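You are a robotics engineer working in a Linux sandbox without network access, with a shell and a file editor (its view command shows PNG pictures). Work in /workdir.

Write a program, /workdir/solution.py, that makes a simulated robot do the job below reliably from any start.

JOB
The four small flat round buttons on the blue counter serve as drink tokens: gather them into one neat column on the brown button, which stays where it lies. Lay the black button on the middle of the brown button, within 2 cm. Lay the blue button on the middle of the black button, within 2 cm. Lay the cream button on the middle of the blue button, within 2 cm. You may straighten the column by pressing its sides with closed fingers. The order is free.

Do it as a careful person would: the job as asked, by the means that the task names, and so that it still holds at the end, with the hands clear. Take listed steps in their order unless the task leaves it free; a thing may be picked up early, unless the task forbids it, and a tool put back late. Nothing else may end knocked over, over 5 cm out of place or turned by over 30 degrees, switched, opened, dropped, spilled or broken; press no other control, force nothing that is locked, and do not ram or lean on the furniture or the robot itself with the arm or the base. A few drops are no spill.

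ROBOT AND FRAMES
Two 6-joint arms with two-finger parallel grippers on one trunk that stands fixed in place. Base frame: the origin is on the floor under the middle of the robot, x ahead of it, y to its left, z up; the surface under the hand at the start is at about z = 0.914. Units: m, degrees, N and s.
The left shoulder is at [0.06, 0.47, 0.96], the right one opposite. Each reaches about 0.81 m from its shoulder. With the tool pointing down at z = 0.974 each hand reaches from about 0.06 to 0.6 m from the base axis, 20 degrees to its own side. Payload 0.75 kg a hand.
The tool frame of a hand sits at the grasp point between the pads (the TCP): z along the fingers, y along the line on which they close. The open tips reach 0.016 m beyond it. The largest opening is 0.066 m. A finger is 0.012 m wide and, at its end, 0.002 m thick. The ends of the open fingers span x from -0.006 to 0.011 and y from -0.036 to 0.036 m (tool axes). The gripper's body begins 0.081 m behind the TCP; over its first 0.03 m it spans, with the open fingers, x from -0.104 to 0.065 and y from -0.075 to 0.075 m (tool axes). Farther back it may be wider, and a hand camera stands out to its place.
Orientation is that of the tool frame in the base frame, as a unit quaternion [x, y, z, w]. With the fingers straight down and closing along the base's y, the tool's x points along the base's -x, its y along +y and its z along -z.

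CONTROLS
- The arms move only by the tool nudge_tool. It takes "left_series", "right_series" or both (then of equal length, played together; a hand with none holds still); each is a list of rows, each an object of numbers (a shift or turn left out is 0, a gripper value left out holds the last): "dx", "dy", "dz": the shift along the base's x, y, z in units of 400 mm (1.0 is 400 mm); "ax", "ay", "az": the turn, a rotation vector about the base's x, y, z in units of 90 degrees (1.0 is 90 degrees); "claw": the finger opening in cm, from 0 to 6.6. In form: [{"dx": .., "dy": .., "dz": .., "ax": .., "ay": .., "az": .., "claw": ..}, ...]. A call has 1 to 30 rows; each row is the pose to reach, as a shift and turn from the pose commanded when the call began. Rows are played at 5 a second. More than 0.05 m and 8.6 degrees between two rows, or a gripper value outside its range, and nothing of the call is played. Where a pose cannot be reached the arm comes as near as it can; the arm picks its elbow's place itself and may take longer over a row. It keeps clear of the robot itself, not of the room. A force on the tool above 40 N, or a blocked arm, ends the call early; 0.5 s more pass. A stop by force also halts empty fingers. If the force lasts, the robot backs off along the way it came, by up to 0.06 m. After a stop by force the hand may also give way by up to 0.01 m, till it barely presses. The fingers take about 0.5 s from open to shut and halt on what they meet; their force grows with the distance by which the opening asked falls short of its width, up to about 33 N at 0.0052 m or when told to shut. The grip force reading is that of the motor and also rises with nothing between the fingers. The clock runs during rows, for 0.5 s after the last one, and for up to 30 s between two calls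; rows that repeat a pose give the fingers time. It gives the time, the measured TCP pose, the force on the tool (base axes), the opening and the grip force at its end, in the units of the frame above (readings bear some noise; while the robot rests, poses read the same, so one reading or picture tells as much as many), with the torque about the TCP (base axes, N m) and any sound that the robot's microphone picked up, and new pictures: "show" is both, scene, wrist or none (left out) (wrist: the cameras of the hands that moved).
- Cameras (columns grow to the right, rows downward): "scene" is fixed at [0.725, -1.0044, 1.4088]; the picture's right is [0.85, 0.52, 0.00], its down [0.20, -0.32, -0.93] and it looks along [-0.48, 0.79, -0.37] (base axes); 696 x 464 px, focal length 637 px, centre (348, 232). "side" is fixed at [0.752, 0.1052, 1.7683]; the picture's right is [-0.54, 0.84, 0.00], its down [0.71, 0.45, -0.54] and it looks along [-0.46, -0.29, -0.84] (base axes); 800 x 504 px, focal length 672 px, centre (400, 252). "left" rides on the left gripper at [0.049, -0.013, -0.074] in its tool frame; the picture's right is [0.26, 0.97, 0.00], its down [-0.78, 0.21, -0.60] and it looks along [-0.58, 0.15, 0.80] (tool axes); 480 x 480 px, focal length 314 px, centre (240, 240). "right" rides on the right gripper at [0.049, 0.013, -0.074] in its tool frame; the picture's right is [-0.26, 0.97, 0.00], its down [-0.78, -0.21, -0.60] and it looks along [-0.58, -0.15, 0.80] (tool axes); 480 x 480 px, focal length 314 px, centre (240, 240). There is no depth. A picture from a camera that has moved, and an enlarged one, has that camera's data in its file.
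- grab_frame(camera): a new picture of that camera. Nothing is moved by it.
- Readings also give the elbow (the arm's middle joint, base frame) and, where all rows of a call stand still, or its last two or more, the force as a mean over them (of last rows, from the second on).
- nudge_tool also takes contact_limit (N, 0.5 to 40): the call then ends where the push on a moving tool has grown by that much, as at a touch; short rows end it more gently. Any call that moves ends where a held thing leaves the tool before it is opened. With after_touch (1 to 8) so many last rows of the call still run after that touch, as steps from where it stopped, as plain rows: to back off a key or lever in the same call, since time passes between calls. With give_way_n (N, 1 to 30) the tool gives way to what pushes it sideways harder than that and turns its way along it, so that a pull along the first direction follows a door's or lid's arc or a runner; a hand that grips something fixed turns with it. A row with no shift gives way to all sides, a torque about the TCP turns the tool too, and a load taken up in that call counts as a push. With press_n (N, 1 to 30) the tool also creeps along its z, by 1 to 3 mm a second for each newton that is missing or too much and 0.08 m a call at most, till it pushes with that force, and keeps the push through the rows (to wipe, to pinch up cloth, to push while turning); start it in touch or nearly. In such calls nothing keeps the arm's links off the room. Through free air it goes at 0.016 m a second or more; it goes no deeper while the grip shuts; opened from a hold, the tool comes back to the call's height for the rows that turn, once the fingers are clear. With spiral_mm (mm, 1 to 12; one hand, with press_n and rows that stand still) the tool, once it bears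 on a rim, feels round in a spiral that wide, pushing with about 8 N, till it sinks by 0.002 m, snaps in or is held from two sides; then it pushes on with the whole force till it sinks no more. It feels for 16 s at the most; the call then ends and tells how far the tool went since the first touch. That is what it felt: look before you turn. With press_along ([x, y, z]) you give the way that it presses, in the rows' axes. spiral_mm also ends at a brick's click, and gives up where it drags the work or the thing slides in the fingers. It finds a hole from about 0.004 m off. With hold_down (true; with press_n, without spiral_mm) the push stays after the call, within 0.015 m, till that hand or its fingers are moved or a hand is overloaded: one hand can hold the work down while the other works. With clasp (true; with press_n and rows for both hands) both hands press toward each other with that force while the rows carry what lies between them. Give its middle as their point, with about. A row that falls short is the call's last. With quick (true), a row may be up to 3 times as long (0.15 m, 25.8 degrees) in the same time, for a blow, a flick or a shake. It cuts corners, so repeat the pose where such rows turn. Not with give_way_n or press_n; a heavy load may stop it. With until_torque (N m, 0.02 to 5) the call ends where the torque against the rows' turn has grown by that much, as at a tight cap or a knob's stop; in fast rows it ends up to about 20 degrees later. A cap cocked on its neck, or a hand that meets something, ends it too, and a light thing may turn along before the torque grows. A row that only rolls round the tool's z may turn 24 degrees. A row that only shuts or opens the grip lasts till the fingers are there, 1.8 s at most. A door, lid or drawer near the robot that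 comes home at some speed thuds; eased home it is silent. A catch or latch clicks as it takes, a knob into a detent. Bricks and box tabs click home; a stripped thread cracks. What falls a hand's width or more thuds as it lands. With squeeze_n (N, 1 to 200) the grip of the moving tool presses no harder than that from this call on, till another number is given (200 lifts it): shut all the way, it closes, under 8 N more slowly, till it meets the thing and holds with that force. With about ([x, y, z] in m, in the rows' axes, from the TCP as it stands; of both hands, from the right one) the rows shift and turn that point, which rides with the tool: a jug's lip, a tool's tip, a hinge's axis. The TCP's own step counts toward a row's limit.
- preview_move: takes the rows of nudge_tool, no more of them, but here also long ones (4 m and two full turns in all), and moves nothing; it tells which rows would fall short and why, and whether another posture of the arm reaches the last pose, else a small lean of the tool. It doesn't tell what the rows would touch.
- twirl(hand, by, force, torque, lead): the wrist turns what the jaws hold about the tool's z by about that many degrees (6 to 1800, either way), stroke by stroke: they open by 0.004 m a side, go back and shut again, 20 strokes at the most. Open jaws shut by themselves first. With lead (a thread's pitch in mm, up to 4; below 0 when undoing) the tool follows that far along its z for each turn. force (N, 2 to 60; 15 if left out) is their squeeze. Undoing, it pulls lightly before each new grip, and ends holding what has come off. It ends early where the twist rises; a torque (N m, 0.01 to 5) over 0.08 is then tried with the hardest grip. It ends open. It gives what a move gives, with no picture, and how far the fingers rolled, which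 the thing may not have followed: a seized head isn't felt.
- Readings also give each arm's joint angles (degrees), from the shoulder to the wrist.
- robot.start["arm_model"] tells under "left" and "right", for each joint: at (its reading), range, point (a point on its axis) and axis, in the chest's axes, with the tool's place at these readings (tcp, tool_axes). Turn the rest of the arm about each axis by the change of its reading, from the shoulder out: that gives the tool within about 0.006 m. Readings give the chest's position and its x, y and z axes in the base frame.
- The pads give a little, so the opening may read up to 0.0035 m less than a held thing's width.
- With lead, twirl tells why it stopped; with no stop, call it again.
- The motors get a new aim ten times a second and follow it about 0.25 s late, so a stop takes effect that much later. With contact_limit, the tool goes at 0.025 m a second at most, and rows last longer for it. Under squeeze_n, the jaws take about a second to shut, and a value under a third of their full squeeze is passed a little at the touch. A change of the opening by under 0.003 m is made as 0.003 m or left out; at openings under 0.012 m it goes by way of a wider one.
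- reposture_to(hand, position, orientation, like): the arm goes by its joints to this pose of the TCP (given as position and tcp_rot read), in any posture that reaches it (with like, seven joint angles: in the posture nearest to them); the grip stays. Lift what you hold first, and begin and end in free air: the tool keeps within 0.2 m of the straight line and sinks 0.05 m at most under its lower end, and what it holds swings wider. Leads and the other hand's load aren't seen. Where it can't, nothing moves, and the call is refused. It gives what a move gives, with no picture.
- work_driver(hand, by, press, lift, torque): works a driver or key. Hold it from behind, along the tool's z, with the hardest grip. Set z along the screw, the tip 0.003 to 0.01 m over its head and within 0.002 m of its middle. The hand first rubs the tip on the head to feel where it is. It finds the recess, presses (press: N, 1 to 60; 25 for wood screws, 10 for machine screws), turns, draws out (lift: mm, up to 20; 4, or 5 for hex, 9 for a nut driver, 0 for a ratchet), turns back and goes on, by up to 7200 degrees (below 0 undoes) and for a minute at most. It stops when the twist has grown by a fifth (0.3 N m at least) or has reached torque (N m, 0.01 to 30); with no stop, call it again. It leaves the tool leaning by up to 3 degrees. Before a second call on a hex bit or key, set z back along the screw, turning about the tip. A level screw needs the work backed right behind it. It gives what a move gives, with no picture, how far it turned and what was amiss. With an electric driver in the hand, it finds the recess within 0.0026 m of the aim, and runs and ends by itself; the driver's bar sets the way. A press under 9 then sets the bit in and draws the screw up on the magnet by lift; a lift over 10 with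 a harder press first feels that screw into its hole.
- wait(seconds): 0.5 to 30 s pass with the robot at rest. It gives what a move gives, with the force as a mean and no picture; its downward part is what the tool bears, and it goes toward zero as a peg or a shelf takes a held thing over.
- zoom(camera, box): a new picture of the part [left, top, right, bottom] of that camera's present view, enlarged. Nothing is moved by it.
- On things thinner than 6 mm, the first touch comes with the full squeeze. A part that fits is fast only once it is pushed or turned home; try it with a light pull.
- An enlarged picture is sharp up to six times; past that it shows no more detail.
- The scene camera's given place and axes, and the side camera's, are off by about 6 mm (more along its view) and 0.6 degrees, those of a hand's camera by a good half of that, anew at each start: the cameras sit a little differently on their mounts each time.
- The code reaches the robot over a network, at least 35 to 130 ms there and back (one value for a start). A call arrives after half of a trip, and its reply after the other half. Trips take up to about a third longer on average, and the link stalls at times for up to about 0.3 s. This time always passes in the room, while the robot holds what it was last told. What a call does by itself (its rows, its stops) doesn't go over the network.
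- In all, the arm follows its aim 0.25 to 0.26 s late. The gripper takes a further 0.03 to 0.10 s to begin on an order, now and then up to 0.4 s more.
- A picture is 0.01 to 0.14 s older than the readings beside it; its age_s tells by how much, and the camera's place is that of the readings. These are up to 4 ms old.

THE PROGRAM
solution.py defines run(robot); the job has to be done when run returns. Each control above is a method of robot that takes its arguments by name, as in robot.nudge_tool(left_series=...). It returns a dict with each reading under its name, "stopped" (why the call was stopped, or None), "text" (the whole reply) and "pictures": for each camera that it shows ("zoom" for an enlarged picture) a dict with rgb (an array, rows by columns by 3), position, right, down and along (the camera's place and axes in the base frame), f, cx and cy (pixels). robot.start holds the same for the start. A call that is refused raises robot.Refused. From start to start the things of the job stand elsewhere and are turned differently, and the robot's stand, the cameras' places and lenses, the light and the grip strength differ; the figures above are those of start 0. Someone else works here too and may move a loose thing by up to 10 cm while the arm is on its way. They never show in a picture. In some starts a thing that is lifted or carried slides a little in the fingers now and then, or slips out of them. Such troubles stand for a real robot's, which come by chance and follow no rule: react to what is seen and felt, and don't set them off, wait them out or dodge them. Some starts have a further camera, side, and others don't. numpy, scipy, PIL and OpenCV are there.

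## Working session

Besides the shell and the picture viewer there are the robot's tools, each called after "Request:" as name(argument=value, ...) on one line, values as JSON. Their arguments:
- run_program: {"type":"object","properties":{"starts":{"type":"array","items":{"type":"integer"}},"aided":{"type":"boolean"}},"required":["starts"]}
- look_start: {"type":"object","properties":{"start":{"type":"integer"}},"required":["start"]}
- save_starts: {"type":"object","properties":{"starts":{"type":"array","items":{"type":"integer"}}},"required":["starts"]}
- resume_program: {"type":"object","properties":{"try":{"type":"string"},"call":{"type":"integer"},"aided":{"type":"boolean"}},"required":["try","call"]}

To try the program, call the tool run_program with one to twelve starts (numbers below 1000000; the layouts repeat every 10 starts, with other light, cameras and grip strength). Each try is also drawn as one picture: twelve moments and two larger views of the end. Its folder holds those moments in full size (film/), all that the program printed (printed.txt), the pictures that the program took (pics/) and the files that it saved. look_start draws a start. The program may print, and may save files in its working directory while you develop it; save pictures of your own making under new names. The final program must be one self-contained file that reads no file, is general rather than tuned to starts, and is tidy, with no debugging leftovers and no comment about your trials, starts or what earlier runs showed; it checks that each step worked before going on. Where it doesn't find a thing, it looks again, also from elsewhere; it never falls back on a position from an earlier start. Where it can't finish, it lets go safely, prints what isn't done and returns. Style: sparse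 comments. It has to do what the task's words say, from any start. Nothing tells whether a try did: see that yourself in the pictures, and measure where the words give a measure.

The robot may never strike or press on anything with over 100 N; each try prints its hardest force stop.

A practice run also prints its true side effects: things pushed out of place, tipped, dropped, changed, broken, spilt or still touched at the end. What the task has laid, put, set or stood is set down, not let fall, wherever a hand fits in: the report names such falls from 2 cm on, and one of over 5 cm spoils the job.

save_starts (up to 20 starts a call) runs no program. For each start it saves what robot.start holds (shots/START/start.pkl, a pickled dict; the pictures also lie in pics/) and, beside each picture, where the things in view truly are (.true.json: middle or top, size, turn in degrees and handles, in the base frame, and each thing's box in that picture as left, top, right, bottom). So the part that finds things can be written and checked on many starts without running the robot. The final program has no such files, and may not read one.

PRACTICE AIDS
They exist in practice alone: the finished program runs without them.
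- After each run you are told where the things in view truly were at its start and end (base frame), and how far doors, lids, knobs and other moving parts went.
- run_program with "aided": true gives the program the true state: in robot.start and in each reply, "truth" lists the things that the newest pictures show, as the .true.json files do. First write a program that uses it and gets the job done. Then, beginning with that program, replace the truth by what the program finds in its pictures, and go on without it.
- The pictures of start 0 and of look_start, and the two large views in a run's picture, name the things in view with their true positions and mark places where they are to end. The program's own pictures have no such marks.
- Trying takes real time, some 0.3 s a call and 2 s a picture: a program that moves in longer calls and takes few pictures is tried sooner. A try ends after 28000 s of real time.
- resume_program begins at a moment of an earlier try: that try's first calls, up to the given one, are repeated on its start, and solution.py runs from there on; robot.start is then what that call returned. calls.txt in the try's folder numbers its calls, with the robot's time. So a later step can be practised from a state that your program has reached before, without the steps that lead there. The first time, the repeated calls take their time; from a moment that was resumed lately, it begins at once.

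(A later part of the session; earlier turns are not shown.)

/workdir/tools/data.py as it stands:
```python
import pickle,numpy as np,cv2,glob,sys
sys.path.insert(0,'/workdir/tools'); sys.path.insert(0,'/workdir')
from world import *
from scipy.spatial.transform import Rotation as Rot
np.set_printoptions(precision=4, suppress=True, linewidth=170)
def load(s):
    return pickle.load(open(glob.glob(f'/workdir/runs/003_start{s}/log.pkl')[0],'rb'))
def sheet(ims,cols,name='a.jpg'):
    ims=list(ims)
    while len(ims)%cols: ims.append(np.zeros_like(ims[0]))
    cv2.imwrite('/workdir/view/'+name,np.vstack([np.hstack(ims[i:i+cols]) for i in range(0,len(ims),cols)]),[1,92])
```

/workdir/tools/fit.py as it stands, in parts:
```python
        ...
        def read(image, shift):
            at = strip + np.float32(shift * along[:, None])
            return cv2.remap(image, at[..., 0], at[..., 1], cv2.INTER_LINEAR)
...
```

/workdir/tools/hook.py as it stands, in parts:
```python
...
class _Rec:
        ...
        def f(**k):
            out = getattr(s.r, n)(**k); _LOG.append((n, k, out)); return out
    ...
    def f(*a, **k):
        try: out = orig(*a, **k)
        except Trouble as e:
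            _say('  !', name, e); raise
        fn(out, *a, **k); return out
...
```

Request:
run_program(starts=[32,37,39])

```text
start 32: the program ran to its end; ended at 294 s after 172 calls; force stops 0; side effects: none; picture: runs/007_start32/film.png
truly, at the start (base frame, m): coat button middle [0.417, -0.065, 0.916], turned 77.0 degrees; coat button middle [0.388, 0.065, 0.916], turned -16.0 degrees; coat button middle [0.463, 0.137, 0.916], turned 102.0 degrees; coat button middle [0.479, 0.004, 0.916], turned -156.0 degrees; egg middle [0.4, -0.24, 0.939], turned 90.0 degrees; egg dish middle [0.4, -0.24, 0.925], turned 90.0 degrees; tea towel middle [0.391, 0.38, 0.917], its own corners [[0.486, 0.518, 0.915], [0.48, 0.519, 0.917], [0.48, 0.509, 0.918], [0.483, 0.507, 0.919]], 27% lying open; slow cooker heat dial middle [0.503, 0.33, 0.966], turned to 210.0 degrees (shut 210.0, open 0.0); soda flask middle [0.625, -0.1, 1.063], turned 90.0 degrees; small measuring beaker middle [0.4, -0.38, 0.952], turned 90.0 degrees; soda maker sealing collar middle [0.613, -0.1, 1.208], slid to 0.0 (shut 0.0, open 0.008); canning drawer middle [0.513, -0.172, 0.76], slid to 0.0 (shut 0.0, open 0.4); slow cooker lid middle [0.633, 0.33, 1.119], turned -90.0 degrees; slow cooker middle [0.633, 0.33, 1.004], turned -90.0 degrees; linen top drawer middle [0.513, 0.311, 0.76], slid to -0.0 (shut 0.0, open 0.4); soda maker middle [0.68, -0.1, 1.104], turned -90.0 degrees
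truly, at the end (base frame, m): coat button middle [0.388, 0.069, 0.92], turned 66.0 degrees; coat button middle [0.388, 0.065, 0.916], turned -16.0 degrees; coat button middle [0.387, 0.07, 0.924], turned 67.0 degrees; coat button middle [0.387, 0.071, 0.928], turned -155.0 degrees; small measuring beaker middle [0.4, -0.38, 0.952], turned 90.0 degrees; tea towel middle [0.391, 0.38, 0.917], its own corners [[0.486, 0.518, 0.915], [0.48, 0.519, 0.917], [0.48, 0.509, 0.918], [0.483, 0.507, 0.919]], 27% lying open; snack bowl middle [0.39, -0.6, 0.94], turned 90.0 degrees; egg middle [0.4, -0.24, 0.939], turned 90.0 degrees; slow cooker heat dial middle [0.503, 0.33, 0.966], turned to 210.0 degrees (shut 210.0, open 0.0); egg dish middle [0.4, -0.24, 0.925], turned 90.0 degrees; egg cooker start button middle [0.533, -0.388, 0.936], slid to -0.0 (shut 0.0, open 0.002); egg cooker lid middle [0.618, -0.4, 1.045], turned to -0.0 degrees (shut 0.0, open 100.0); slow cooker lid middle [0.633, 0.33, 1.119], turned -90.0 degrees; egg cooker middle [0.626, -0.4, 0.956], turned -90.0 degrees; slow cooker middle [0.633, 0.33, 1.004], turned -90.0 degrees; cup of popcorn kernels middle [0.4, -0.79, 0.949], turned 90.0 degrees
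truly, parts that move: slow cooker heat dial turns from 210 (shut) to 0 (open) degrees: 210 at the start, 210 to 210 on the way, 210 at the end; soda maker sealing collar slides from 0 (shut) to 8 (open) mm: 0 at the start, 0 to 0 on the way, 0 at the end; canning drawer slides from 0 (shut) to 400 (open) mm: 0 at the start, 0 to 0 on the way, 0 at the end; linen top drawer slides from 0 (shut) to 400 (open) mm: -0 at the start, -0 to -0 on the way, -0 at the end; soda maker gas button slides from 0 (shut) to 11 (open) mm: -0 at the start, -0 to -0 on the way, -0 at the end; egg cooker lid turns from 0 (shut) to 100 (open) degrees: -0 at the start, -0 to -0 on the way, -0 at the end; egg cooker start button slides from 0 (shut) to 2 (open) mm: -0 at the start, -0 to -0 on the way, -0 at the end
Done: the black, blue and cream buttons stand on the brown one.
calls 173 cpu 77

start 37: the program ran to its end; ended at 279 s after 155 calls; force stops 0; side effects: none; picture: runs/007_start37/film.png
truly, at the start (base frame, m): coat button middle [0.5, -0.26, 0.916], turned -25.0 degrees; coat button middle [0.315, -0.144, 0.916], turned -11.0 degrees; coat button middle [0.406, -0.001, 0.916], turned -126.0 degrees; coat button middle [0.576, -0.171, 0.916], turned 18.0 degrees; tea towel middle [0.391, 0.18, 0.917], its own corners [[0.486, 0.318, 0.915], [0.48, 0.319, 0.917], [0.48, 0.309, 0.918], [0.483, 0.307, 0.919]], 27% lying open; slow cooker heat dial middle [0.503, 0.13, 0.966], turned to 210.0 degrees (shut 210.0, open 0.0); egg middle [0.4, -0.44, 0.939], turned 90.0 degrees; egg dish middle [0.4, -0.44, 0.925], turned 90.0 degrees; soda maker sealing collar middle [0.613, -0.3, 1.208], slid to 0.0 (shut 0.0, open 0.008); soda flask middle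 [0.625, -0.3, 1.063], turned 90.0 degrees; slow cooker lid middle [0.633, 0.13, 1.119], turned -90.0 degrees; small measuring beaker middle [0.4, -0.58, 0.952], turned 90.0 degrees; slow cooker middle [0.633, 0.13, 1.004], turned -90.0 degrees; soda maker gas button middle [0.65, -0.3, 1.313], slid to -0.0 (shut 0.0, open 0.011); linen top drawer middle [0.513, 0.111, 0.76], slid to -0.0 (shut 0.0, open 0.4); soda maker middle [0.68, -0.3, 1.104], turned -90.0 degrees
truly, at the end (base frame, m): coat button middle [0.314, -0.145, 0.92], turned 0.0 degrees; coat button middle [0.315, -0.144, 0.916], turned -11.0 degrees; coat button middle [0.314, -0.145, 0.924], turned -126.0 degrees; coat button middle [0.313, -0.146, 0.928], turned 71.0 degrees; egg middle [0.4, -0.44, 0.939], turned 90.0 degrees; egg dish middle [0.4, -0.44, 0.925], turned 90.0 degrees; small measuring beaker middle [0.4, -0.58, 0.952], turned 90.0 degrees; tea towel middle [0.391, 0.18, 0.917], its own corners [[0.486, 0.318, 0.915], [0.48, 0.319, 0.917], [0.48, 0.309, 0.918], [0.483, 0.307, 0.919]], 27% lying open; egg cooker start button middle [0.533, -0.588, 0.936], slid to -0.0 (shut 0.0, open 0.002); soda maker sealing collar middle [0.613, -0.3, 1.208], slid to 0.0 (shut 0.0, open 0.008); soda flask middle [0.625, -0.3, 1.063], turned 90.0 degrees; egg cooker lid middle [0.618, -0.6, 1.045], turned to -0.0 degrees (shut 0.0, open 100.0); slow cooker heat dial middle [0.503, 0.13, 0.966], turned to 210.0 degrees (shut 210.0, open 0.0); egg cooker middle [0.626, -0.6, 0.956], turned -90.0 degrees; canning drawer middle [0.513, -0.372, 0.76], slid to 0.0 (shut 0.0, open 0.4); soda maker gas button middle [0.65, -0.3, 1.313], slid to -0.0 (shut 0.0, open 0.011)
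truly, parts that move: slow cooker heat dial turns from 210 (shut) to 0 (open) degrees: 210 at the start, 210 to 210 on the way, 210 at the end; soda maker sealing collar slides from 0 (shut) to 8 (open) mm: 0 at the start, 0 to 0 on the way, 0 at the end; soda maker gas button slides from 0 (shut) to 11 (open) mm: -0 at the start, -0 to -0 on the way, -0 at the end; linen top drawer slides from 0 (shut) to 400 (open) mm: -0 at the start, -0 to -0 on the way, -0 at the end; egg cooker lid turns from 0 (shut) to 100 (open) degrees: -0 at the start, -0 to -0 on the way, -0 at the end; canning drawer slides from 0 (shut) to 400 (open) mm: 0 at the start, 0 to 0 on the way, 0 at the end; egg cooker start button slides from 0 (shut) to 2 (open) mm: -0 at the start, -0 to -0 on the way, -0 at the end; linen middle drawer slides from 0 (shut) to 400 (open) mm: -0 at the start, -0 to -0 on the way, -0 at the end
Done: the black, blue and cream buttons stand on the brown one.
calls 156 cpu 74

start 39: the program ran to its end; ended at 312 s after 163 calls; force stops 0; side effects: none; picture: runs/007_start39/film.png
truly, at the start (base frame, m): coat button middle [0.496, -0.177, 0.916], turned -56.0 degrees; coat button middle [0.448, 0.046, 0.916], turned 71.0 degrees; coat button middle [0.507, 0.134, 0.916], turned -46.0 degrees; coat button middle [0.542, -0.125, 0.916], turned 74.0 degrees; snack bowl middle [0.44, -0.65, 0.94], turned 90.0 degrees; cup of popcorn kernels middle [0.45, -0.84, 0.949], turned 90.0 degrees; tea towel middle [0.441, 0.33, 0.917], its own corners [[0.536, 0.468, 0.915], [0.53, 0.469, 0.917], [0.53, 0.459, 0.918], [0.533, 0.457, 0.919]], 27% lying open; small measuring beaker middle [0.45, -0.43, 0.952], turned 90.0 degrees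; slow cooker heat dial middle [0.553, 0.28, 0.966], turned to 210.0 degrees (shut 210.0, open 0.0); big popcorn bowl middle [0.512, -1.03, 0.974], turned 90.0 degrees; tub drawer middle [0.563, -0.705, 0.76], slid to 0.0 (shut 0.0, open 0.4); egg cooker start button middle [0.583, -0.438, 0.936], slid to -0.0 (shut 0.0, open 0.002); egg middle [0.719, -0.701, 0.948], turned -161.0 degrees; egg middle [0.45, -0.29, 0.939], turned 90.0 degrees; egg dish middle [0.45, -0.29, 0.925], turned 90.0 degrees; egg middle [0.753, -0.707, 0.981], turned -42.0 degrees
truly, at the end (base frame, m): coat button middle [0.446, 0.044, 0.92], turned -39.0 degrees; coat button middle [0.448, 0.046, 0.916], turned 71.0 degrees; coat button middle [0.446, 0.045, 0.924], turned -70.0 degrees; coat button middle [0.446, 0.044, 0.928], turned 116.0 degrees; small measuring beaker middle [0.45, -0.43, 0.952], turned 90.0 degrees; tea towel middle [0.441, 0.33, 0.917], its own corners [[0.536, 0.468, 0.915], [0.53, 0.469, 0.917], [0.53, 0.459, 0.918], [0.533, 0.457, 0.919]], 27% lying open; egg middle [0.45, -0.29, 0.939], turned 90.0 degrees; egg dish middle [0.45, -0.29, 0.925], turned 90.0 degrees; snack bowl middle [0.44, -0.65, 0.94], turned 90.0 degrees; egg cooker start button middle [0.583, -0.438, 0.936], slid to -0.0 (shut 0.0, open 0.002); egg cooker lid middle [0.668, -0.45, 1.045], turned to -0.0 degrees (shut 0.0, open 100.0); slow cooker lid middle [0.683, 0.28, 1.119], turned -90.0 degrees; egg cooker middle [0.676, -0.45, 0.956], turned -90.0 degrees
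truly, parts that move: slow cooker heat dial turns from 210 (shut) to 0 (open) degrees: 210 at the start, 210 to 210 on the way, 210 at the end; tub drawer slides from 0 (shut) to 400 (open) mm: 0 at the start, 0 to 0 on the way, 0 at the end; egg cooker start button slides from 0 (shut) to 2 (open) mm: -0 at the start, -0 to -0 on the way, -0 at the end; egg cooker lid turns from 0 (shut) to 100 (open) degrees: -0 at the start, -0 to -0 on the way, -0 at the end; soda maker sealing collar slides from 0 (shut) to 8 (open) mm: 0 at the start, 0 to 0 on the way, 0 at the end; linen top drawer slides from 0 (shut) to 400 (open) mm: -0 at the start, -0 to -0 on the way, -0 at the end; canning drawer slides from 0 (shut) to 400 (open) mm: 0 at the start, 0 to 0 on the way, 0 at the end; soda maker gas button slides from 0 (shut) to 11 (open) mm: -0 at the start, -0 to -0 on the way, -0 at the end
Done: the black, blue and cream buttons stand on the brown one.
calls 164 cpu 78
```

```bash
cd /workdir; cat runs/007_start32/trace.txt | cut -c1-150 | sed -n 22,140p
```

```text
29 t55 r to [260.0,-230.0,190.0] err [-1.1,-0.9,1.1] [-0.1,0.0,0.1] F [2.4,3.5,2.2] w 0.066
31 t57 r to [260.0,-170.0,190.0] err [-0.2,-0.1,-5.0] [-0.5,0.0,-0.0] F [-4.4,-7.4,-9.8] w 0.066
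33 t59 r to [260.0,-110.0,190.0] err [-0.3,2.6,-3.2] [-0.3,0.2,-0.1] F [-6.6,-11.2,-13.2] w 0.066
35 t61 r to [260.0,-50.0,190.0] err [0.5,2.6,-2.6] [0.1,0.2,-0.1] F [4.4,11.3,7.3] w 0.066
  slip [-7.9,1.8,8.0]
  align [0.16,-2.42,-1.97] 4.3
  found {'brown': (0.5,[380.0,51.2,0.0]),'black': (0.56,[406.3,-73.8,0.0]),'blue': (0.52,[451.3,117.5,0.0]),'cream': (0.63,[467.5,-7.5,0.0])}
37 t84 r to [270.0,-420.0,185.7] err [-0.9,-2.9,11.3] [1.0,-1.2,-0.1] F [-5.1,0.9,-6.6] w 0.066
38 grip 6.6 0.066 [269.2,-422.9,197.0] F [-4.8,-0.7,-5.6]
39 t90 l to [374.2,72.9,90.0] err [-2.1,1.9,-6.1] [0.6,0.5,-0.4] F [-2.1,1.3,-3.0] w 0.066
40 grip 4.2 0.042 [372.7,75.2,84.0] F [-3.1,4.4,-3.2]
42 t94 l to [383.5,61.1,55.0] err [0.5,0.9,-2.1] [0.2,0.3,0.1] F [-2.6,1.7,-1.0] w 0.042
  align [1.03,-0.1,-3.11] 1.7
  found {'brown': 0.59,'cream': 0.63}
  seen {'brown': [385.6,58.1,-0.5],'cream': [470.6,-10.5,-0.2]}
44 t98 l to [384.3,59.6,26.5] err [-0.6,1.1,-0.4] [0.2,-0.1,0.0] F [4.1,-4.2,2.6] w 0.042
  align [-0.13,0.11,-2.32] 2.6
  found {'brown': 0.58}
  seen {'brown': [384.4,57.8,-0.4]}
INSPECTED left brown [384.4,57.8,-0.4] lean 40 yaw -52
46 t102 l to [383.5,60.6,50.0] err [0.8,-0.1,-2.9] [-0.1,0.1,-0.0] F [1.8,-2.7,-2.0] w 0.042
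47 t104 l to [407.4,-53.0,90.0] err [-0.3,-0.2,-4.8] [0.3,0.4,-0.0] F [-5.3,6.4,-1.5] w 0.042
49 t106 l to [415.7,-65.5,55.0] err [0.7,0.0,-1.4] [0.2,-0.2,-0.1] F [-2.0,5.6,-0.2] w 0.042
  align [0.04,0.19,0.93] 3.0
  found {'black': 0.54}
  seen {'black': [413.4,-71.1,-0.0]}
51 t110 l to [412.3,-69.4,27.0] err [-0.4,0.4,-1.1] [0.1,0.1,0.2] F [-3.7,7.3,-3.2] w 0.042
  align [-0.12,0.11,-0.48] 2.7
  found {'black': 0.53}
  seen {'black': [413.1,-71.7,0.2]}
INSPECTED left black [413.1,-71.7,0.2] lean 40 yaw -56
  fit 53 [413.0,-72.5,2.8] d [-0.1,-0.9,-0.1] s 1.37
54 t114 l to [412.5,-71.7,10.7] err [-1.6,0.6,-2.5] [-0.1,-0.0,-0.3] F [-6.2,11.0,-4.2] w 0.042
  fit 55 [412.5,-72.7,2.6] d [-0.5,-0.2,-0.1] s 1.13
56 t115 l to [411.9,-71.9,3.4] err [1.6,0.3,0.0]  F [1.5,-2.5,0.4] w 0.042
  fit 57 [412.5,-72.6,2.8] d [0.0,0.1,0.2] s 1.19
58 t117 l to [412.0,-71.8,0.4] err [-0.6,-0.6,1.2]  F [0.9,-1.7,-0.1] w 0.042
59 t119 l to [412.0,-71.8,0.4] err [-0.1,-0.8,1.2]  F [1.4,-1.4,0.4] w 0.042
60 grip 0 0.023 [412.0,-72.4,1.7] F [0.4,0.2,0.3]
61 t122 l to [412.0,-72.4,20.0] err [1.0,-1.6,-6.5] [0.4,0.2,0.1] F [2.6,-4.9,-1.5] w 0.023
62 t124 l to [413.0,-74.0,20.0] err [0.7,-0.3,-1.1] [0.1,0.1,0.1] F [4.7,-7.8,-1.3] w 0.023
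63 t127 l to [384.4,57.8,30.6] err [-0.6,1.2,8.3] [-0.4,-0.1,-0.1] F [5.6,-6.9,-2.1] w 0.023
  held [9.9,-0.4,-2.2] tilt 4 s 0.96
  fit 64 [385.6,56.9,2.4] d [1.2,-0.9,0.3] s 1.09
65 t130 l to [379.8,64.9,20.3] err [-2.3,0.6,0.9] [0.0,0.1,-0.1] F [2.7,-5.6,-1.8] w 0.023
  fit 66 [382.5,58.0,21.4] d [-0.8,0.5,-0.1] s 0.76
  held [6.3,-1.1,-0.1] tilt 0 s 0.90
67 t133 l to [382.5,62.5,12.6] err [0.7,0.8,2.8]  F [2.8,-1.5,-2.3] w 0.023
  fit 68 [385.5,58.8,18.9] d [-0.8,1.1,1.0] s 0.83
69 t135 l to [382.5,62.5,10.2] err [-1.7,-0.1,1.5]  F [0.1,-1.7,-0.9] w 0.023
  fit 70 [383.6,57.2,14.8] d [-0.2,0.4,0.5] s 0.78
71 t137 l to [382.5,62.5,6.8] err [0.2,0.9,1.3]  F [1.6,-0.7,0.6] w 0.023
72 t138 l to [382.5,62.5,6.8] err [-1.0,-0.4,-1.1]  F [0.2,-1.1,-1.1] w 0.023
73 grip 4.2 0.042 [381.4,62.0,5.9] F [-1.3,2.2,-3.0]
74 t142 l to [381.4,62.0,50.0] err [1.0,-1.0,-0.9] [0.3,-0.1,0.2] F [6.9,-10.4,1.6] w 0.042
75 t144 l to [373.2,72.6,90.0] err [1.0,-1.7,-0.8] [-0.1,0.2,-0.4] F [3.9,-6.3,-0.6] w 0.042
77 t146 l to [382.5,60.8,55.0] err [1.3,0.7,2.1] [-0.1,0.1,0.2] F [1.7,-4.4,0.9] w 0.042
  align [-0.06,0.21,-0.04] 3.4
  found {'black': 0.46,'blue': 0.36,'cream': 0.63}
  seen {'black': [385.1,61.7,3.5],'blue': [468.3,119.4,-0.9],'cream': [467.6,-14.3,-0.7]}
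79 t150 l to [383.9,63.2,30.5] err [0.1,-0.4,2.0] [-0.2,-0.3,-0.1] F [2.8,-5.2,0.6] w 0.042
  align [-0.07,0.02,-1.45] 3.2
  found {'black': 0.44}
  seen {'black': [384.6,61.3,3.8]}
INSPECTED left black [384.6,61.3,3.8] lean 40 yaw -52
81 t154 l to [383.9,62.7,50.0] err [0.0,0.1,-3.2] [0.2,0.3,-0.2] F [3.2,-7.7,0.0] w 0.042
82 t156 l to [372.6,77.3,90.0] err [-0.1,0.3,2.2] [0.2,-0.0,0.3] F [-7.0,11.4,-6.9] w 0.042
84 t158 l to [382.0,65.6,55.0] err [-0.7,-0.3,-1.8] [0.1,-0.3,0.0] F [0.6,-1.5,-1.5] w 0.042
  align [-0.32,0.22,2.32] 2.1
  found {'black': 0.5,'blue': 0.55,'cream': 0.64}
  seen {'black': [388.7,64.7,4.1],'blue': [470.4,124.7,-0.3],'cream': [473.7,-9.3,-0.3]}
86 t162 l to [387.5,66.3,31.1] err [-0.4,0.4,2.0] [-0.2,0.0,-0.1] F [-4.5,4.9,-2.7] w 0.042
  align [-0.44,0.62,2.12] 2.0
  found {'black': 0.52}
  seen {'black': [387.9,64.5,3.9]}
INSPECTED left black [387.9,64.5,3.9] lean 20 yaw -51
88 t166 l to [386.9,66.5,50.0] err [1.3,-0.4,-3.7] [0.4,0.2,0.3] F [11.0,-13.4,2.4] w 0.042
89 t168 l to [452.4,133.4,90.0] err [1.4,-1.2,0.5] [0.2,-0.4,-0.1] F [3.0,-1.4,-0.5] w 0.042
91 t170 l to [465.9,126.9,55.0] err [-2.6,0.5,1.8] [0.0,-0.2,-0.0] F [-1.6,0.4,-0.7] w 0.042
  align [-0.36,-0.57,-0.91] 2.1
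  found {'blue': 0.65,'cream': 0.63}
  seen {'blue': [464.8,133.1,0.5],'cream': [470.7,-0.4,1.7]}
93 t175 l to [463.0,133.9,27.5] err [0.6,0.5,1.0] [0.1,-0.2,0.3] F [7.0,-5.9,1.2] w 0.042
  align [-0.38,0.22,0.91] 2.4
  found {'blue': 0.63}
  seen {'blue': [464.4,132.7,-0.1]}
INSPECTED left blue [464.4,132.7,-0.1] lean 20 yaw -26
  fit 95 [463.9,132.7,2.6] d [-0.4,-0.0,0.3] s 0.87
96 t179 l to [463.0,133.1,11.6] err [-0.9,1.2,-0.6] [0.0,-0.1,-0.3] F [-3.3,2.6,-2.9] w 0.042
  fit 97 [463.8,132.7,2.4] d [-0.2,-0.0,-0.2] s 1.00
98 t180 l to [462.9,133.1,4.6] err [-1.0,1.5,1.9]  F [-9.0,9.0,-3.3] w 0.042
  fit 99 [463.8,132.6,2.2] d [-0.0,-0.0,-0.2] s 0.93
100 t182 l to [462.9,133.1,2.6] err [0.6,0.1,-0.2]  F [-9.1,9.4,-3.8] w 0.042
101 t184 l to [462.9,133.1,0.1] err [-0.2,0.2,0.6]  F [-9.3,8.5,-3.4] w 0.042
102 grip 0 0.0228 [463.4,133.0,1.7] F [1.4,-0.6,0.7]
103 t187 l to [463.4,133.0,24.0] err [0.6,-1.3,-6.7] [0.1,0.3,-0.1] F [2.0,-2.5,-3.5] w 0.0228
104 t189 l to [464.0,131.8,24.0] err [0.7,-0.8,-0.4] [0.0,0.0,0.0] F [7.1,-7.1,1.5] w 0.0228
105 t192 l to [387.9,64.5,34.9] err [1.7,-1.2,-0.1] [-0.2,0.5,-0.2] F [10.6,-11.4,2.7] w 0.0228
  held [4.0,0.5,-3.2] tilt 0 s 0.78
  fit 106 [388.0,64.8,5.0] d [0.1,0.3,-0.9] s 0.98
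107 t195 l to [385.2,67.7,20.7] err [-0.4,0.4,-0.2] [-0.1,0.0,-0.1] F [9.7,-11.8,1.9] w 0.0228
  fit 108 [387.2,65.3,19.9] d [-0.5,0.1,0.6] s 0.67
109 t197 l to [385.1,67.7,15.0] err [-2.0,1.7,0.7]  F [3.7,-5.5,-0.7] w 0.0228
  fit 110 [385.8,66.5,14.6] d [-0.2,0.1,0.2] s 0.63
111 t199 l to [385.2,67.7,11.3] err [0.4,0.7,4.6]  F [1.2,-2.1,0.4] w 0.0228
  fit 112 [388.1,65.6,14.8] d [-0.3,0.0,0.0] s 0.67
113 t200 l to [385.1,67.7,11.2] err [0.9,-0.2,1.4]  F [0.3,-0.6,1.2] w 0.0228
114 grip 4.2 0.0418 [386.3,67.7,12.5] F [0.0,-1.2,0.7]
115 t204 l to [386.3,67.7,50.0] err [0.1,-1.9,-3.6] [0.2,0.3,-0.1] F [2.3,-3.7,-1.8] w 0.0418
116 t206 l to [375.6,80.5,90.0] err [0.7,0.7,-0.9] [-0.1,0.0,-0.1] F [4.8,-7.4,3.3] w 0.0418
118 t208 l to [384.9,68.7,55.0] err [-0.8,0.4,1.9] [0.1,-0.1,-0.1] F [-3.6,4.4,-2.2] w 0.0418
  align [0.49,-0.71,0.01] 0.8
  found {'blue': 0.59,'cream': 0.64}
  seen {'blue': [388.2,66.6,8.9],'cream': [475.9,-5.3,0.8]}
120 t213 l to [387.0,68.2,35.9] err [-2.1,0.7,1.8] [-0.0,-0.3,0.1] F [2.2,-2.5,0.0] w 0.0418
  align [-0.31,0.5,-0.04] 1.3
  found {'blue': 0.6}
  seen {'blue': [387.6,66.2,8.3]}
INSPECTED left blue [387.6,66.2,8.3] lean 20 yaw -51
```

View /workdir/runs/007_start32/film.png

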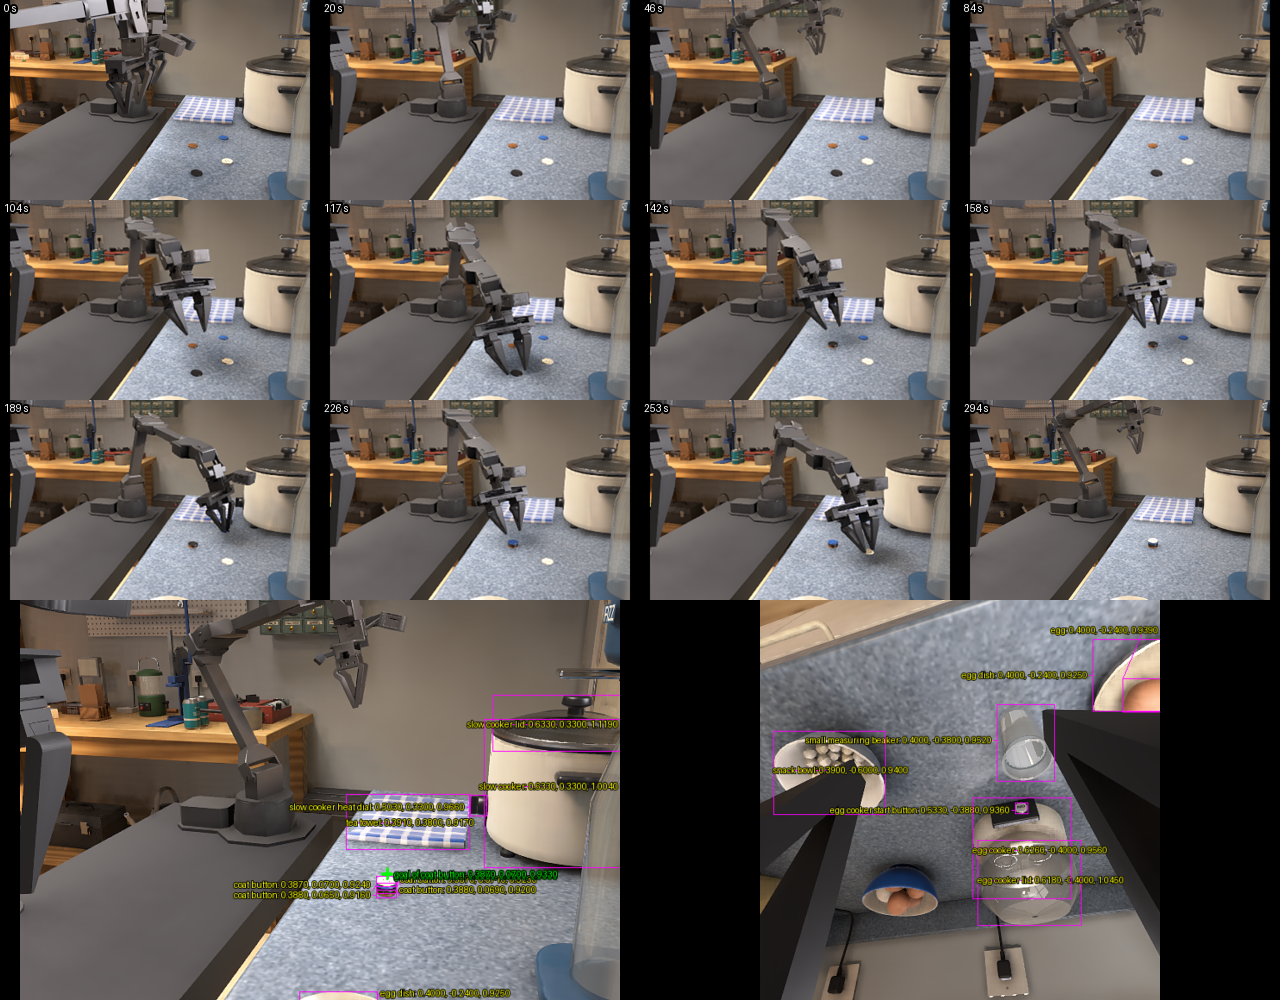

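```bash
cd /workdir && cat tools/lg.py | head -60; python3 tools/lg.py runs/007_start32 57 70
```

```text
import sys,pickle,glob,numpy as np,cv2
sys.dont_write_bytecode=True
sys.path.insert(0,'/workdir'); sys.path.insert(0,'/workdir/tools')
import core; from core import *
from data import sheet
import world
def path(r): return sorted(glob.glob(f'/workdir/runs/*start{r}'))[-1] if str(r).isdigit() else f'/workdir/runs/{r}'
def load(r): return pickle.load(open(path(r)+'/log.pkl','rb'))
def V(t): return View(t[0],(np.unpackbits(t[1]).reshape(480,480)*255).astype(np.uint8),*t[2:])
def crop(v,foot,tilt=np.eye(3),label='',w=80,h=75,k=2,mask=True,dy=0):
    o=outline(v,foot,tilt); u=np.clip(o.mean(0).astype(int)+[0,dy],[w,h],[480-w,480-h]); sl=np.s_[u[1]-h:u[1]+h,u[0]-w:u[0]+w]
    im=cv2.resize(v.rgb[sl],None,fx=k,fy=k,interpolation=cv2.INTER_CUBIC)[:,:,::-1].copy()
    if mask:
        m=cv2.resize(v.mask[sl],None,fx=k,fy=k,interpolation=0); im[cv2.morphologyEx(m,cv2.MORPH_GRADIENT,np.ones((2,2),np.uint8))>0]=(0,0,255)
    for a in (o-u+[w,h]+.5)*k-.5: cv2.circle(im,(int(round(a[0])),int(round(a[1]))),1,(0,255,0),-1)
    cv2.putText(im,label,(3,14),0,.45,(0,255,255)); return im
if __name__=='__main__':
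    L,F=load(sys.argv[1]); lo,hi=int(sys.argv[2]),int(sys.argv[3])
    sheet([crop(V(v[-1]),o[0],a[3] if len(a)>3 else np.eye(3),f'{i} s{o[1]:.2f}',dy=-10) for k,i,v,a,o in F if k=='fit' and lo<=i<=hi],6)Traceback (most recent call last):
  File "/workdir/tools/lg.py", line 18, in <module>
    L,F=load(sys.argv[1]); lo,hi=int(sys.argv[2]),int(sys.argv[3])
        ~~~~^^^^^^^^^^^^^
  File "/workdir/tools/lg.py", line 8, in load
    def load(r): return pickle.load(open(path(r)+'/log.pkl','rb'))
                                    ~~~~^^^^^^^^^^^^^^^^^^^^^^^^^
FileNotFoundError: [Errno 2] No such file or directory: '/workdir/runs/runs/007_start32/log.pkl'
```

View /workdir/view/a.jpg

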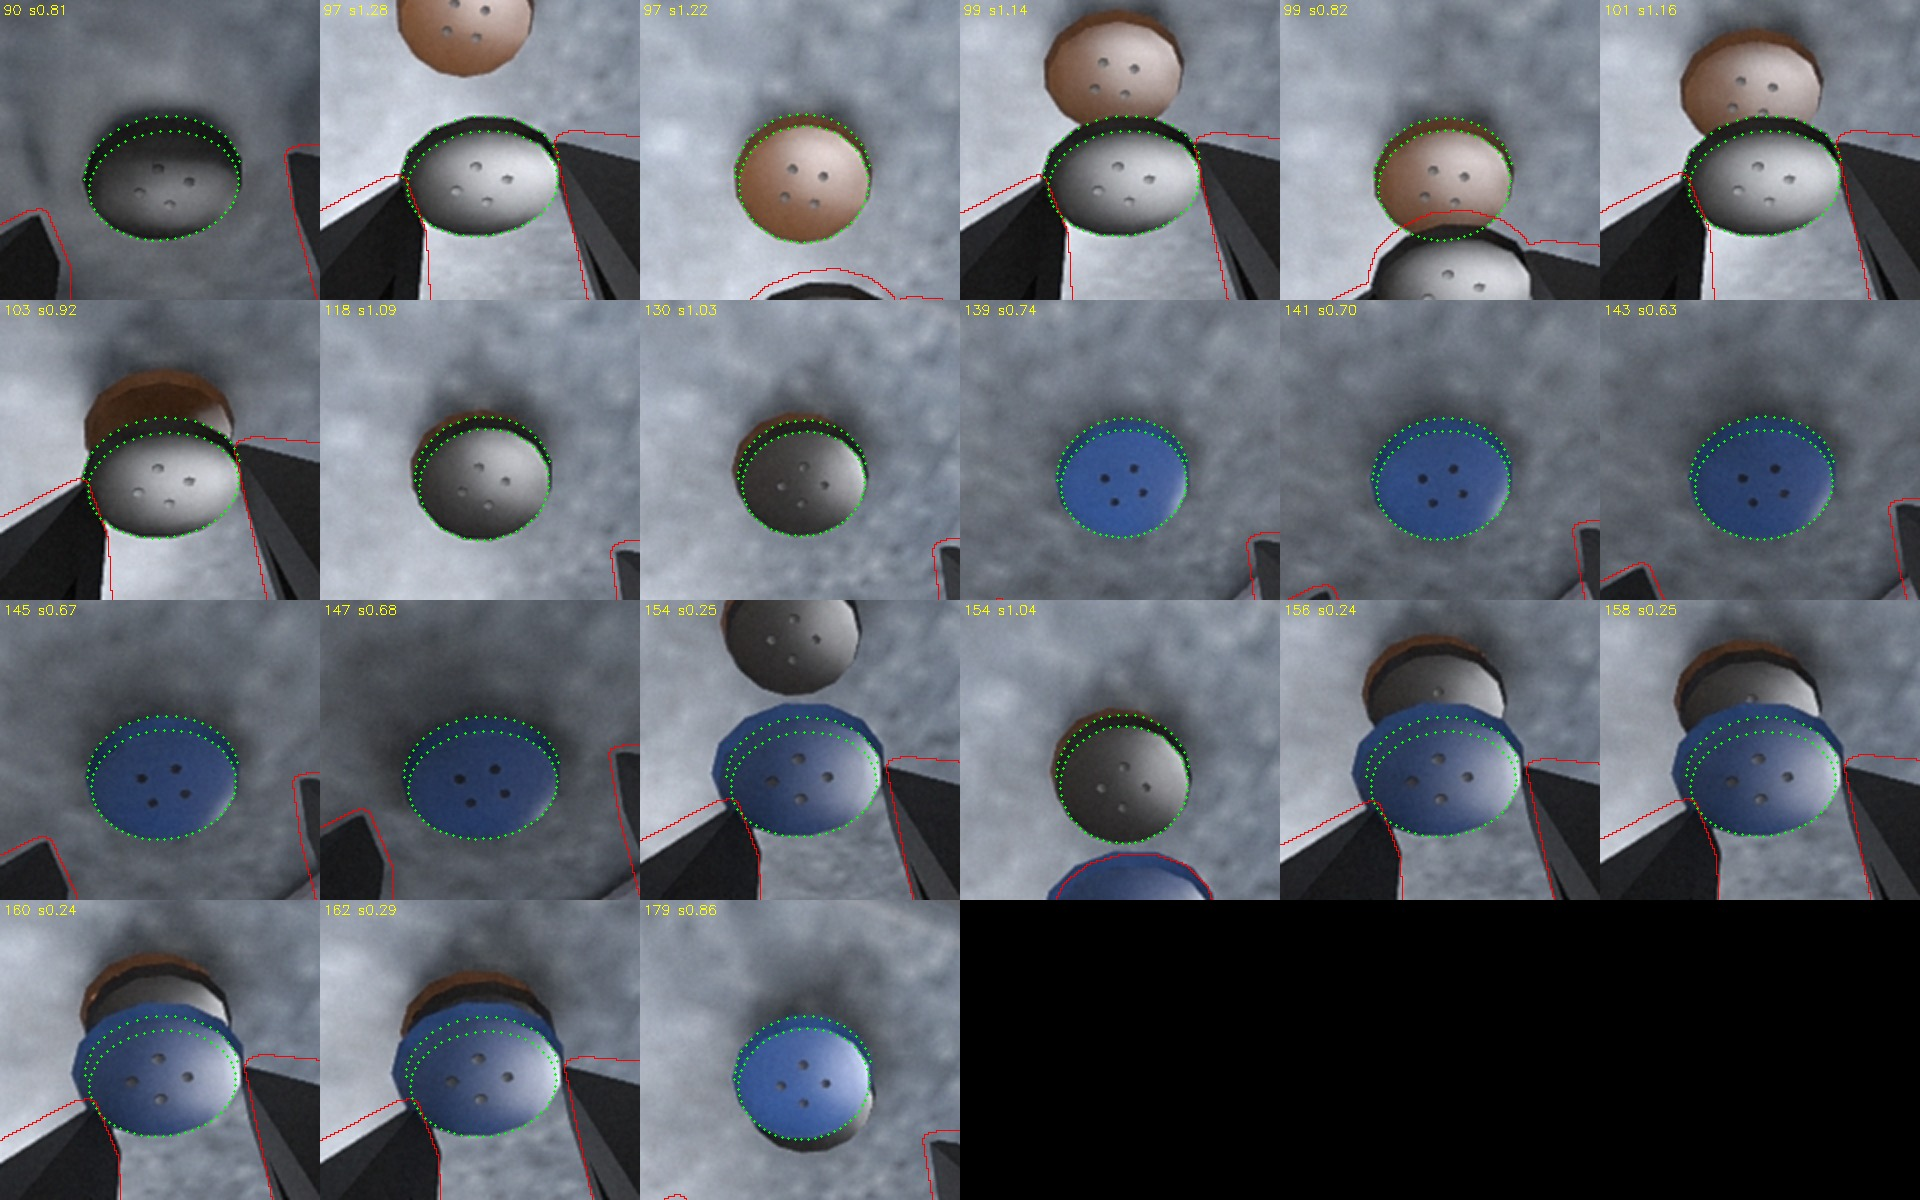

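```bash
cd /workdir && python3 tools/lg.py 007_start32 57 113
```

```text
(no output)
```

View /workdir/view/a.jpg

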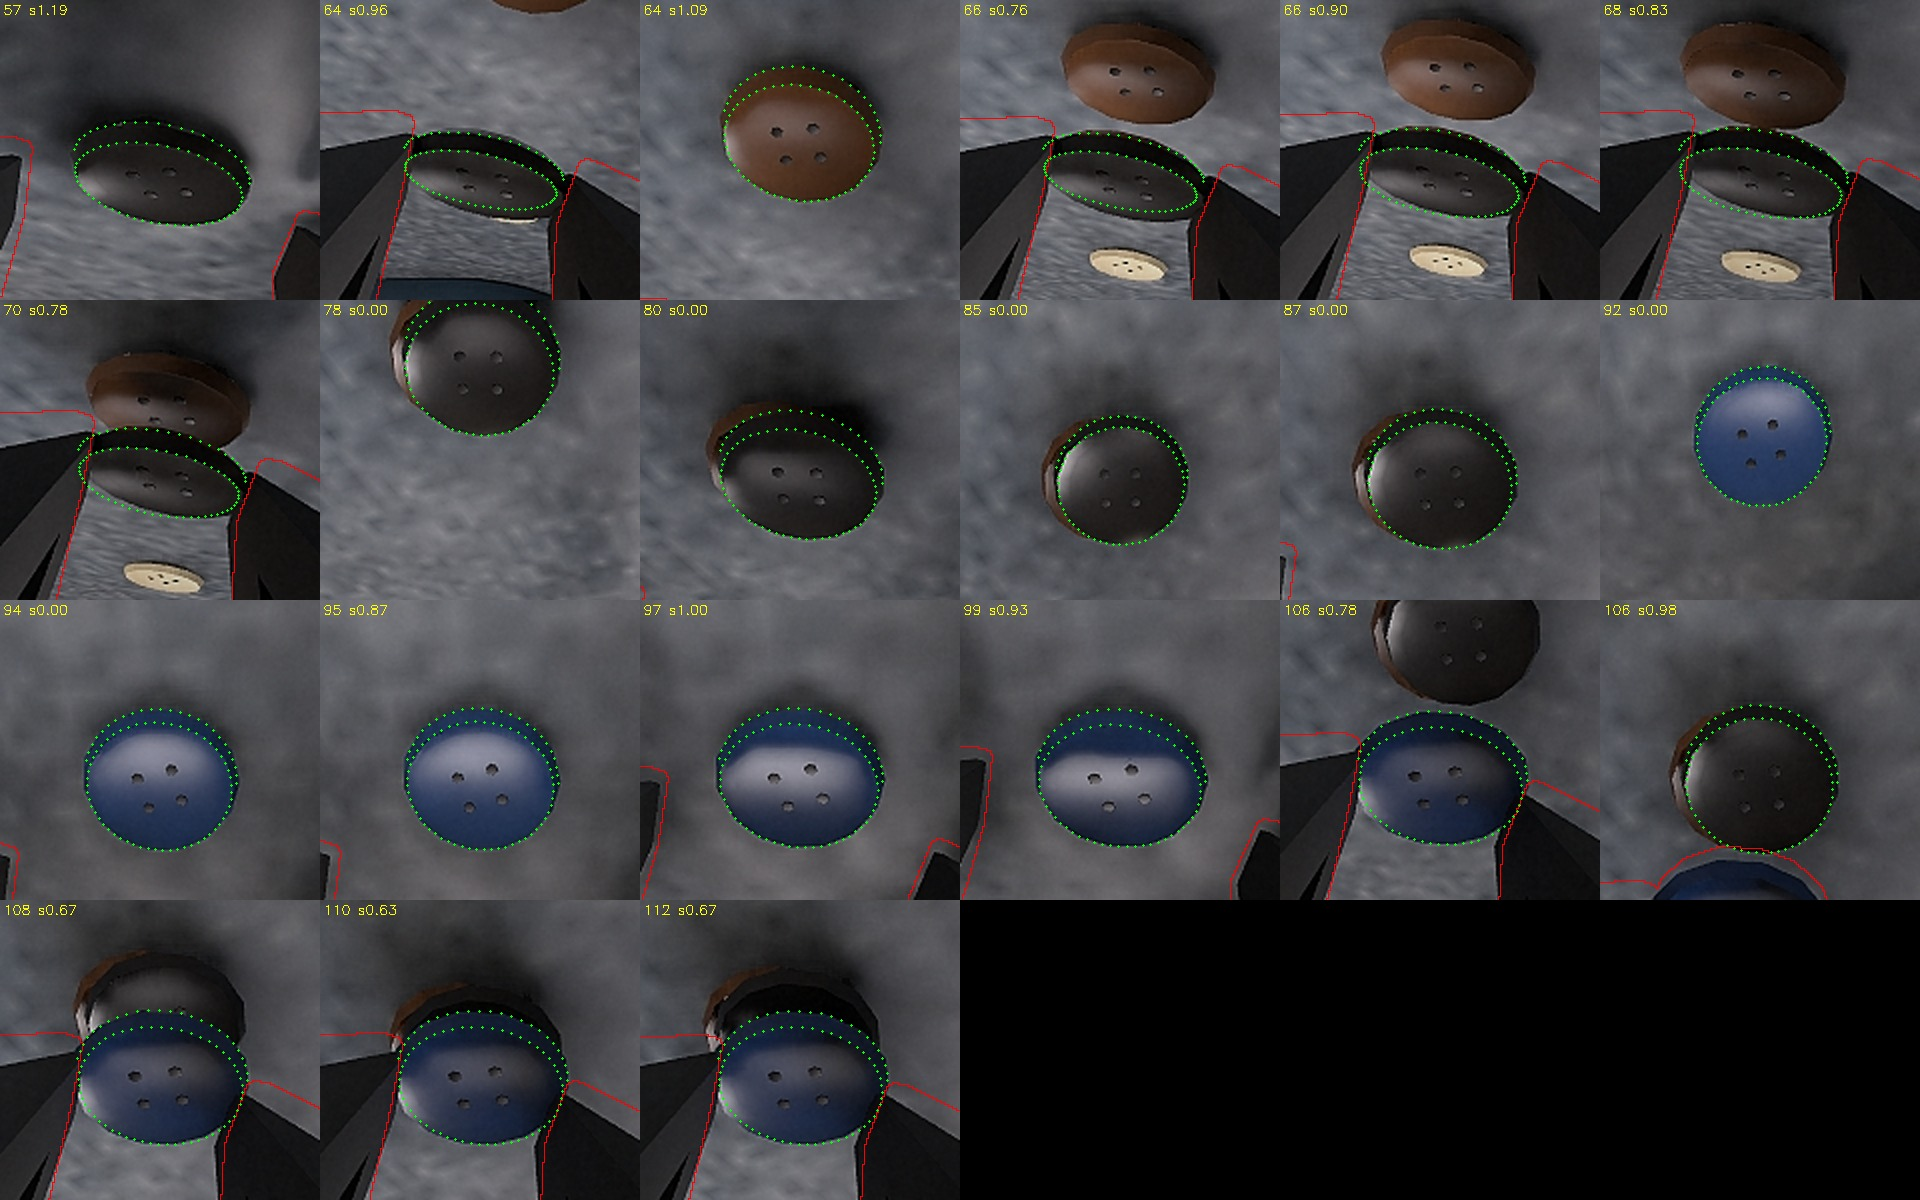

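```bash
cd /workdir && cat > tools/tab.py <<'E'
import sys,glob,re,numpy as np
for d in sorted(glob.glob(f'/workdir/runs/{int(sys.argv[1]):03d}_start*')):
    T=open(d+'/trace.txt').read().split('\n'); print(d[-11:], [l.strip()[:70] for l in T if l.startswith('  !') and ('transfer' not in l)][:8])
    insp=[]; helds=[]; n=0; wait=None; zmax=0; hold=False; Fm=0
    for l in T:
        m=re.search(r'F (\[.*?\])',l)
        if m: Fm=max(Fm,np.linalg.norm(eval(m.group(1))))
        if l.startswith('INSPECTED'):
            p=l.split(); f=np.array(eval(p[3])); yaw=np.radians(float(p[7])); 
            if wait is not None:
                s=f-wait[0]; a=np.array([np.cos(yaw),np.sin(yaw)])
                print('  ',p[1][0],p[2].ljust(5),'lean',p[5],wait[1],'shift ahead %.1f side %.1f z %.1f'%(s[:2]@a,a[0]*s[1]-a[1]*s[0],s[2])); wait=None
            insp.append(f); n=0
        elif ' to [' in l:
            n+=1; p=l.split(); 
            if hold: zmax=max(zmax,eval(p[4])[2]+eval(p[6])[2])
        elif l.startswith('  held'): helds.append(l[7:].replace('tilt ','t').replace(' s ','/').replace(' ',''))
        elif l.startswith('  fit') and hold:
            p=l.split(); f=np.array(eval(p[2]))
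            if f[2]<insp[-2][2]+9 and len(helds) and tgt is None: tgt=f
        elif ' grip 0 ' in l:
            p=l.split(); t=np.array(eval(p[4])); gz=t[2]; gw=p[3]; gn=n; n=0; helds=[]; hold=float(gw)>.002; zmax=0; tgt=None; gf=insp[-1]
            if not hold: print('   MISS',l)
        elif ' grip 4.2 ' in l and hold:
            p=l.split(); t=np.array(eval(p[4])); hold=False
            base=insp[-2].copy()
            if tgt is not None: base[:2]=tgt[:2]
            wait=(base,'pinch n%d z%.1f w%s | lay n%d gap %.1f top %.0f %s'%(gn,gz,gw,n,t[2]-base[2]-4,zmax,' '.join(helds)))
    print('   Fmax %.0f'%Fm)
E
python3 tools/tab.py 7
```

```text
007_start32 []
   l black lean 40 pinch n4 z1.7 w0.023 | lay n8 gap 2.3 top 39 [9.9,-0.4,-2.2]t4/0.96 [6.3,-1.1,-0.1]t0/0.90 shift ahead -4.1 side 1.9 z 4.2
   l blue  lean 20 pinch n4 z1.7 w0.0228 | lay n7 gap 4.6 top 35 [4.0,0.5,-3.2]t0/0.78 shift ahead -1.3 side 0.6 z 4.4
   l cream lean 35 pinch n4 z-0.2 w0.0226 | lay n12 gap 3.2 top 47 [2.0,0.1,-0.3]t0/1.20 shift ahead -1.2 side 0.2 z 3.8
   Fmax 21
007_start37 []
   r black lean 20 pinch n3 z1.0 w0.0243 | lay n5 gap 3.0 top 36 [1.7,-0.2,-0.8]t0/1.10 shift ahead -1.5 side -0.0 z 4.4
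   r blue  lean 25 pinch n3 z-0.9 w0.0243 | lay n7 gap 4.7 top 47 [1.2,-0.3,-1.9]t0/0.95 shift ahead -0.1 side 0.4 z 4.9
   r cream lean 35 pinch n3 z1.9 w0.0227 | lay n7 gap 3.4 top 53 [2.3,-0.2,-1.4]t0/0.79 shift ahead -1.2 side 1.4 z 4.1
   Fmax 18
007_start39 []
   r black lean 30 pinch n3 z1.5 w0.0245 | lay n3 gap 2.7 top 26 [1.3,-0.5,-1.9]t0/1.31 shift ahead -3.3 side 0.4 z 4.1
   l blue  lean 20 pinch n3 z-1.0 w0.0231 | lay n5 gap 2.9 top 36 [2.4,0.5,-1.0]t0/0.89 shift ahead -1.3 side 0.4 z 3.5
   r cream lean 35 pinch n4 z-0.5 w0.0231 | lay n8 gap 2.3 top 43 [3.4,0.2,0.4]t0/0.81 shift ahead -1.7 side -0.2 z 3.5
   Fmax 29
```

```bash
cd /workdir && cat tools/jd.py | head -50; cat tools/kin.py | head -40
```

```text
import sys,glob,pickle; sys.path.insert(0,'/workdir/tools')
import numpy as np
from kin import *
K=[0,1,3,4,5,6]
out=[]
for d in sorted(glob.glob('/workdir/runs/005_start*')):
    L,_=pickle.load(open(d+'/log.pkl','rb')); s=L[0][2]
    for side in('left','right'):
        k=Kin(s['arm_model'][side],np.array(s['chest position']))
        pose=lambda o:(np.array(o[side+'_position']),Rot.from_quat(o[side+'_tcp_rot']).as_matrix())
        p,R=pose(s); q=np.radians(np.array(s[side+'_joint angles'])[K]); q=k.ik(p,R,q); qc=q.copy(); rec=[]
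        for i,(n,a,o) in enumerate(L):
            if n!='nudge_tool' or side+'_series' not in a: continue
            rows=a[side+'_series']; path=[]
            for r in rows:
                pp=p+.4*np.array([r.get(x,0) for x in('dx','dy','dz')]); RR=Rot.from_rotvec(90*np.array([r.get(x,0) for x in('ax','ay','az')]),degrees=True).as_matrix()@R
                qc=k.ik(pp,RR,qc); path.append(qc)
            p,R=pp,RR; qr=np.radians(np.array(o[side+'_joint angles'])[K]); q=k.ik(*pose(o),qr); J=k.fk(q)[2]
            rec.append(dict(i=i,qc=qc,path=np.array(path),q=q,qr=qr,tau=J.T@np.r_[o[side+'_force'],o[side+'_moment']],J=J,grip='claw' in rows[0],z=o[side+'_position'][2],t=o['t']))
        out.append((d[-2:],side,rec))
pickle.dump(out,open('/workdir/tools/jd.pkl','wb'))
import numpy as np
from scipy.spatial.transform import Rotation as Rot
class Kin:
    def __init__(s,m,chest):
        k=[0,1,3,4,5,6]
        s.q0=np.radians(np.array(m['at'])[k]); s.ax=np.array(m['axis'])[k]; s.ax/=np.linalg.norm(s.ax,axis=1)[:,None]
        s.pt=np.array(m['point'])[k]+chest; s.tcp=np.array(m['tcp'])+chest; s.R0=Rot.from_matrix(np.array(m['tool_axes']).T).as_matrix()
    def fk(s,q):
        R=np.eye(3); t=np.zeros(3); A=[];P=[]
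        for a,p,d in zip(s.ax,s.pt,q-s.q0):
            A.append(R@a); P.append(R@p+t)
            r=Rot.from_rotvec(a*d).as_matrix()
            t=t+R@(p-r@p); R=R@r
        x=R@s.tcp+t
        A=np.array(A);P=np.array(P)
        return x,R@s.R0,np.vstack([np.cross(A,x-P).T,A.T])
    def ik(s,p,R,q):
        q=q.copy()
        for _ in range(30):
            x,r,J=s.fk(q)
            e=np.r_[p-x,Rot.from_matrix(R@r.T).as_rotvec()]
            if np.abs(e).max()<1e-7:break
            q+=np.linalg.solve(J.T@J+1e-6*np.eye(6),J.T@e)
        return q
```

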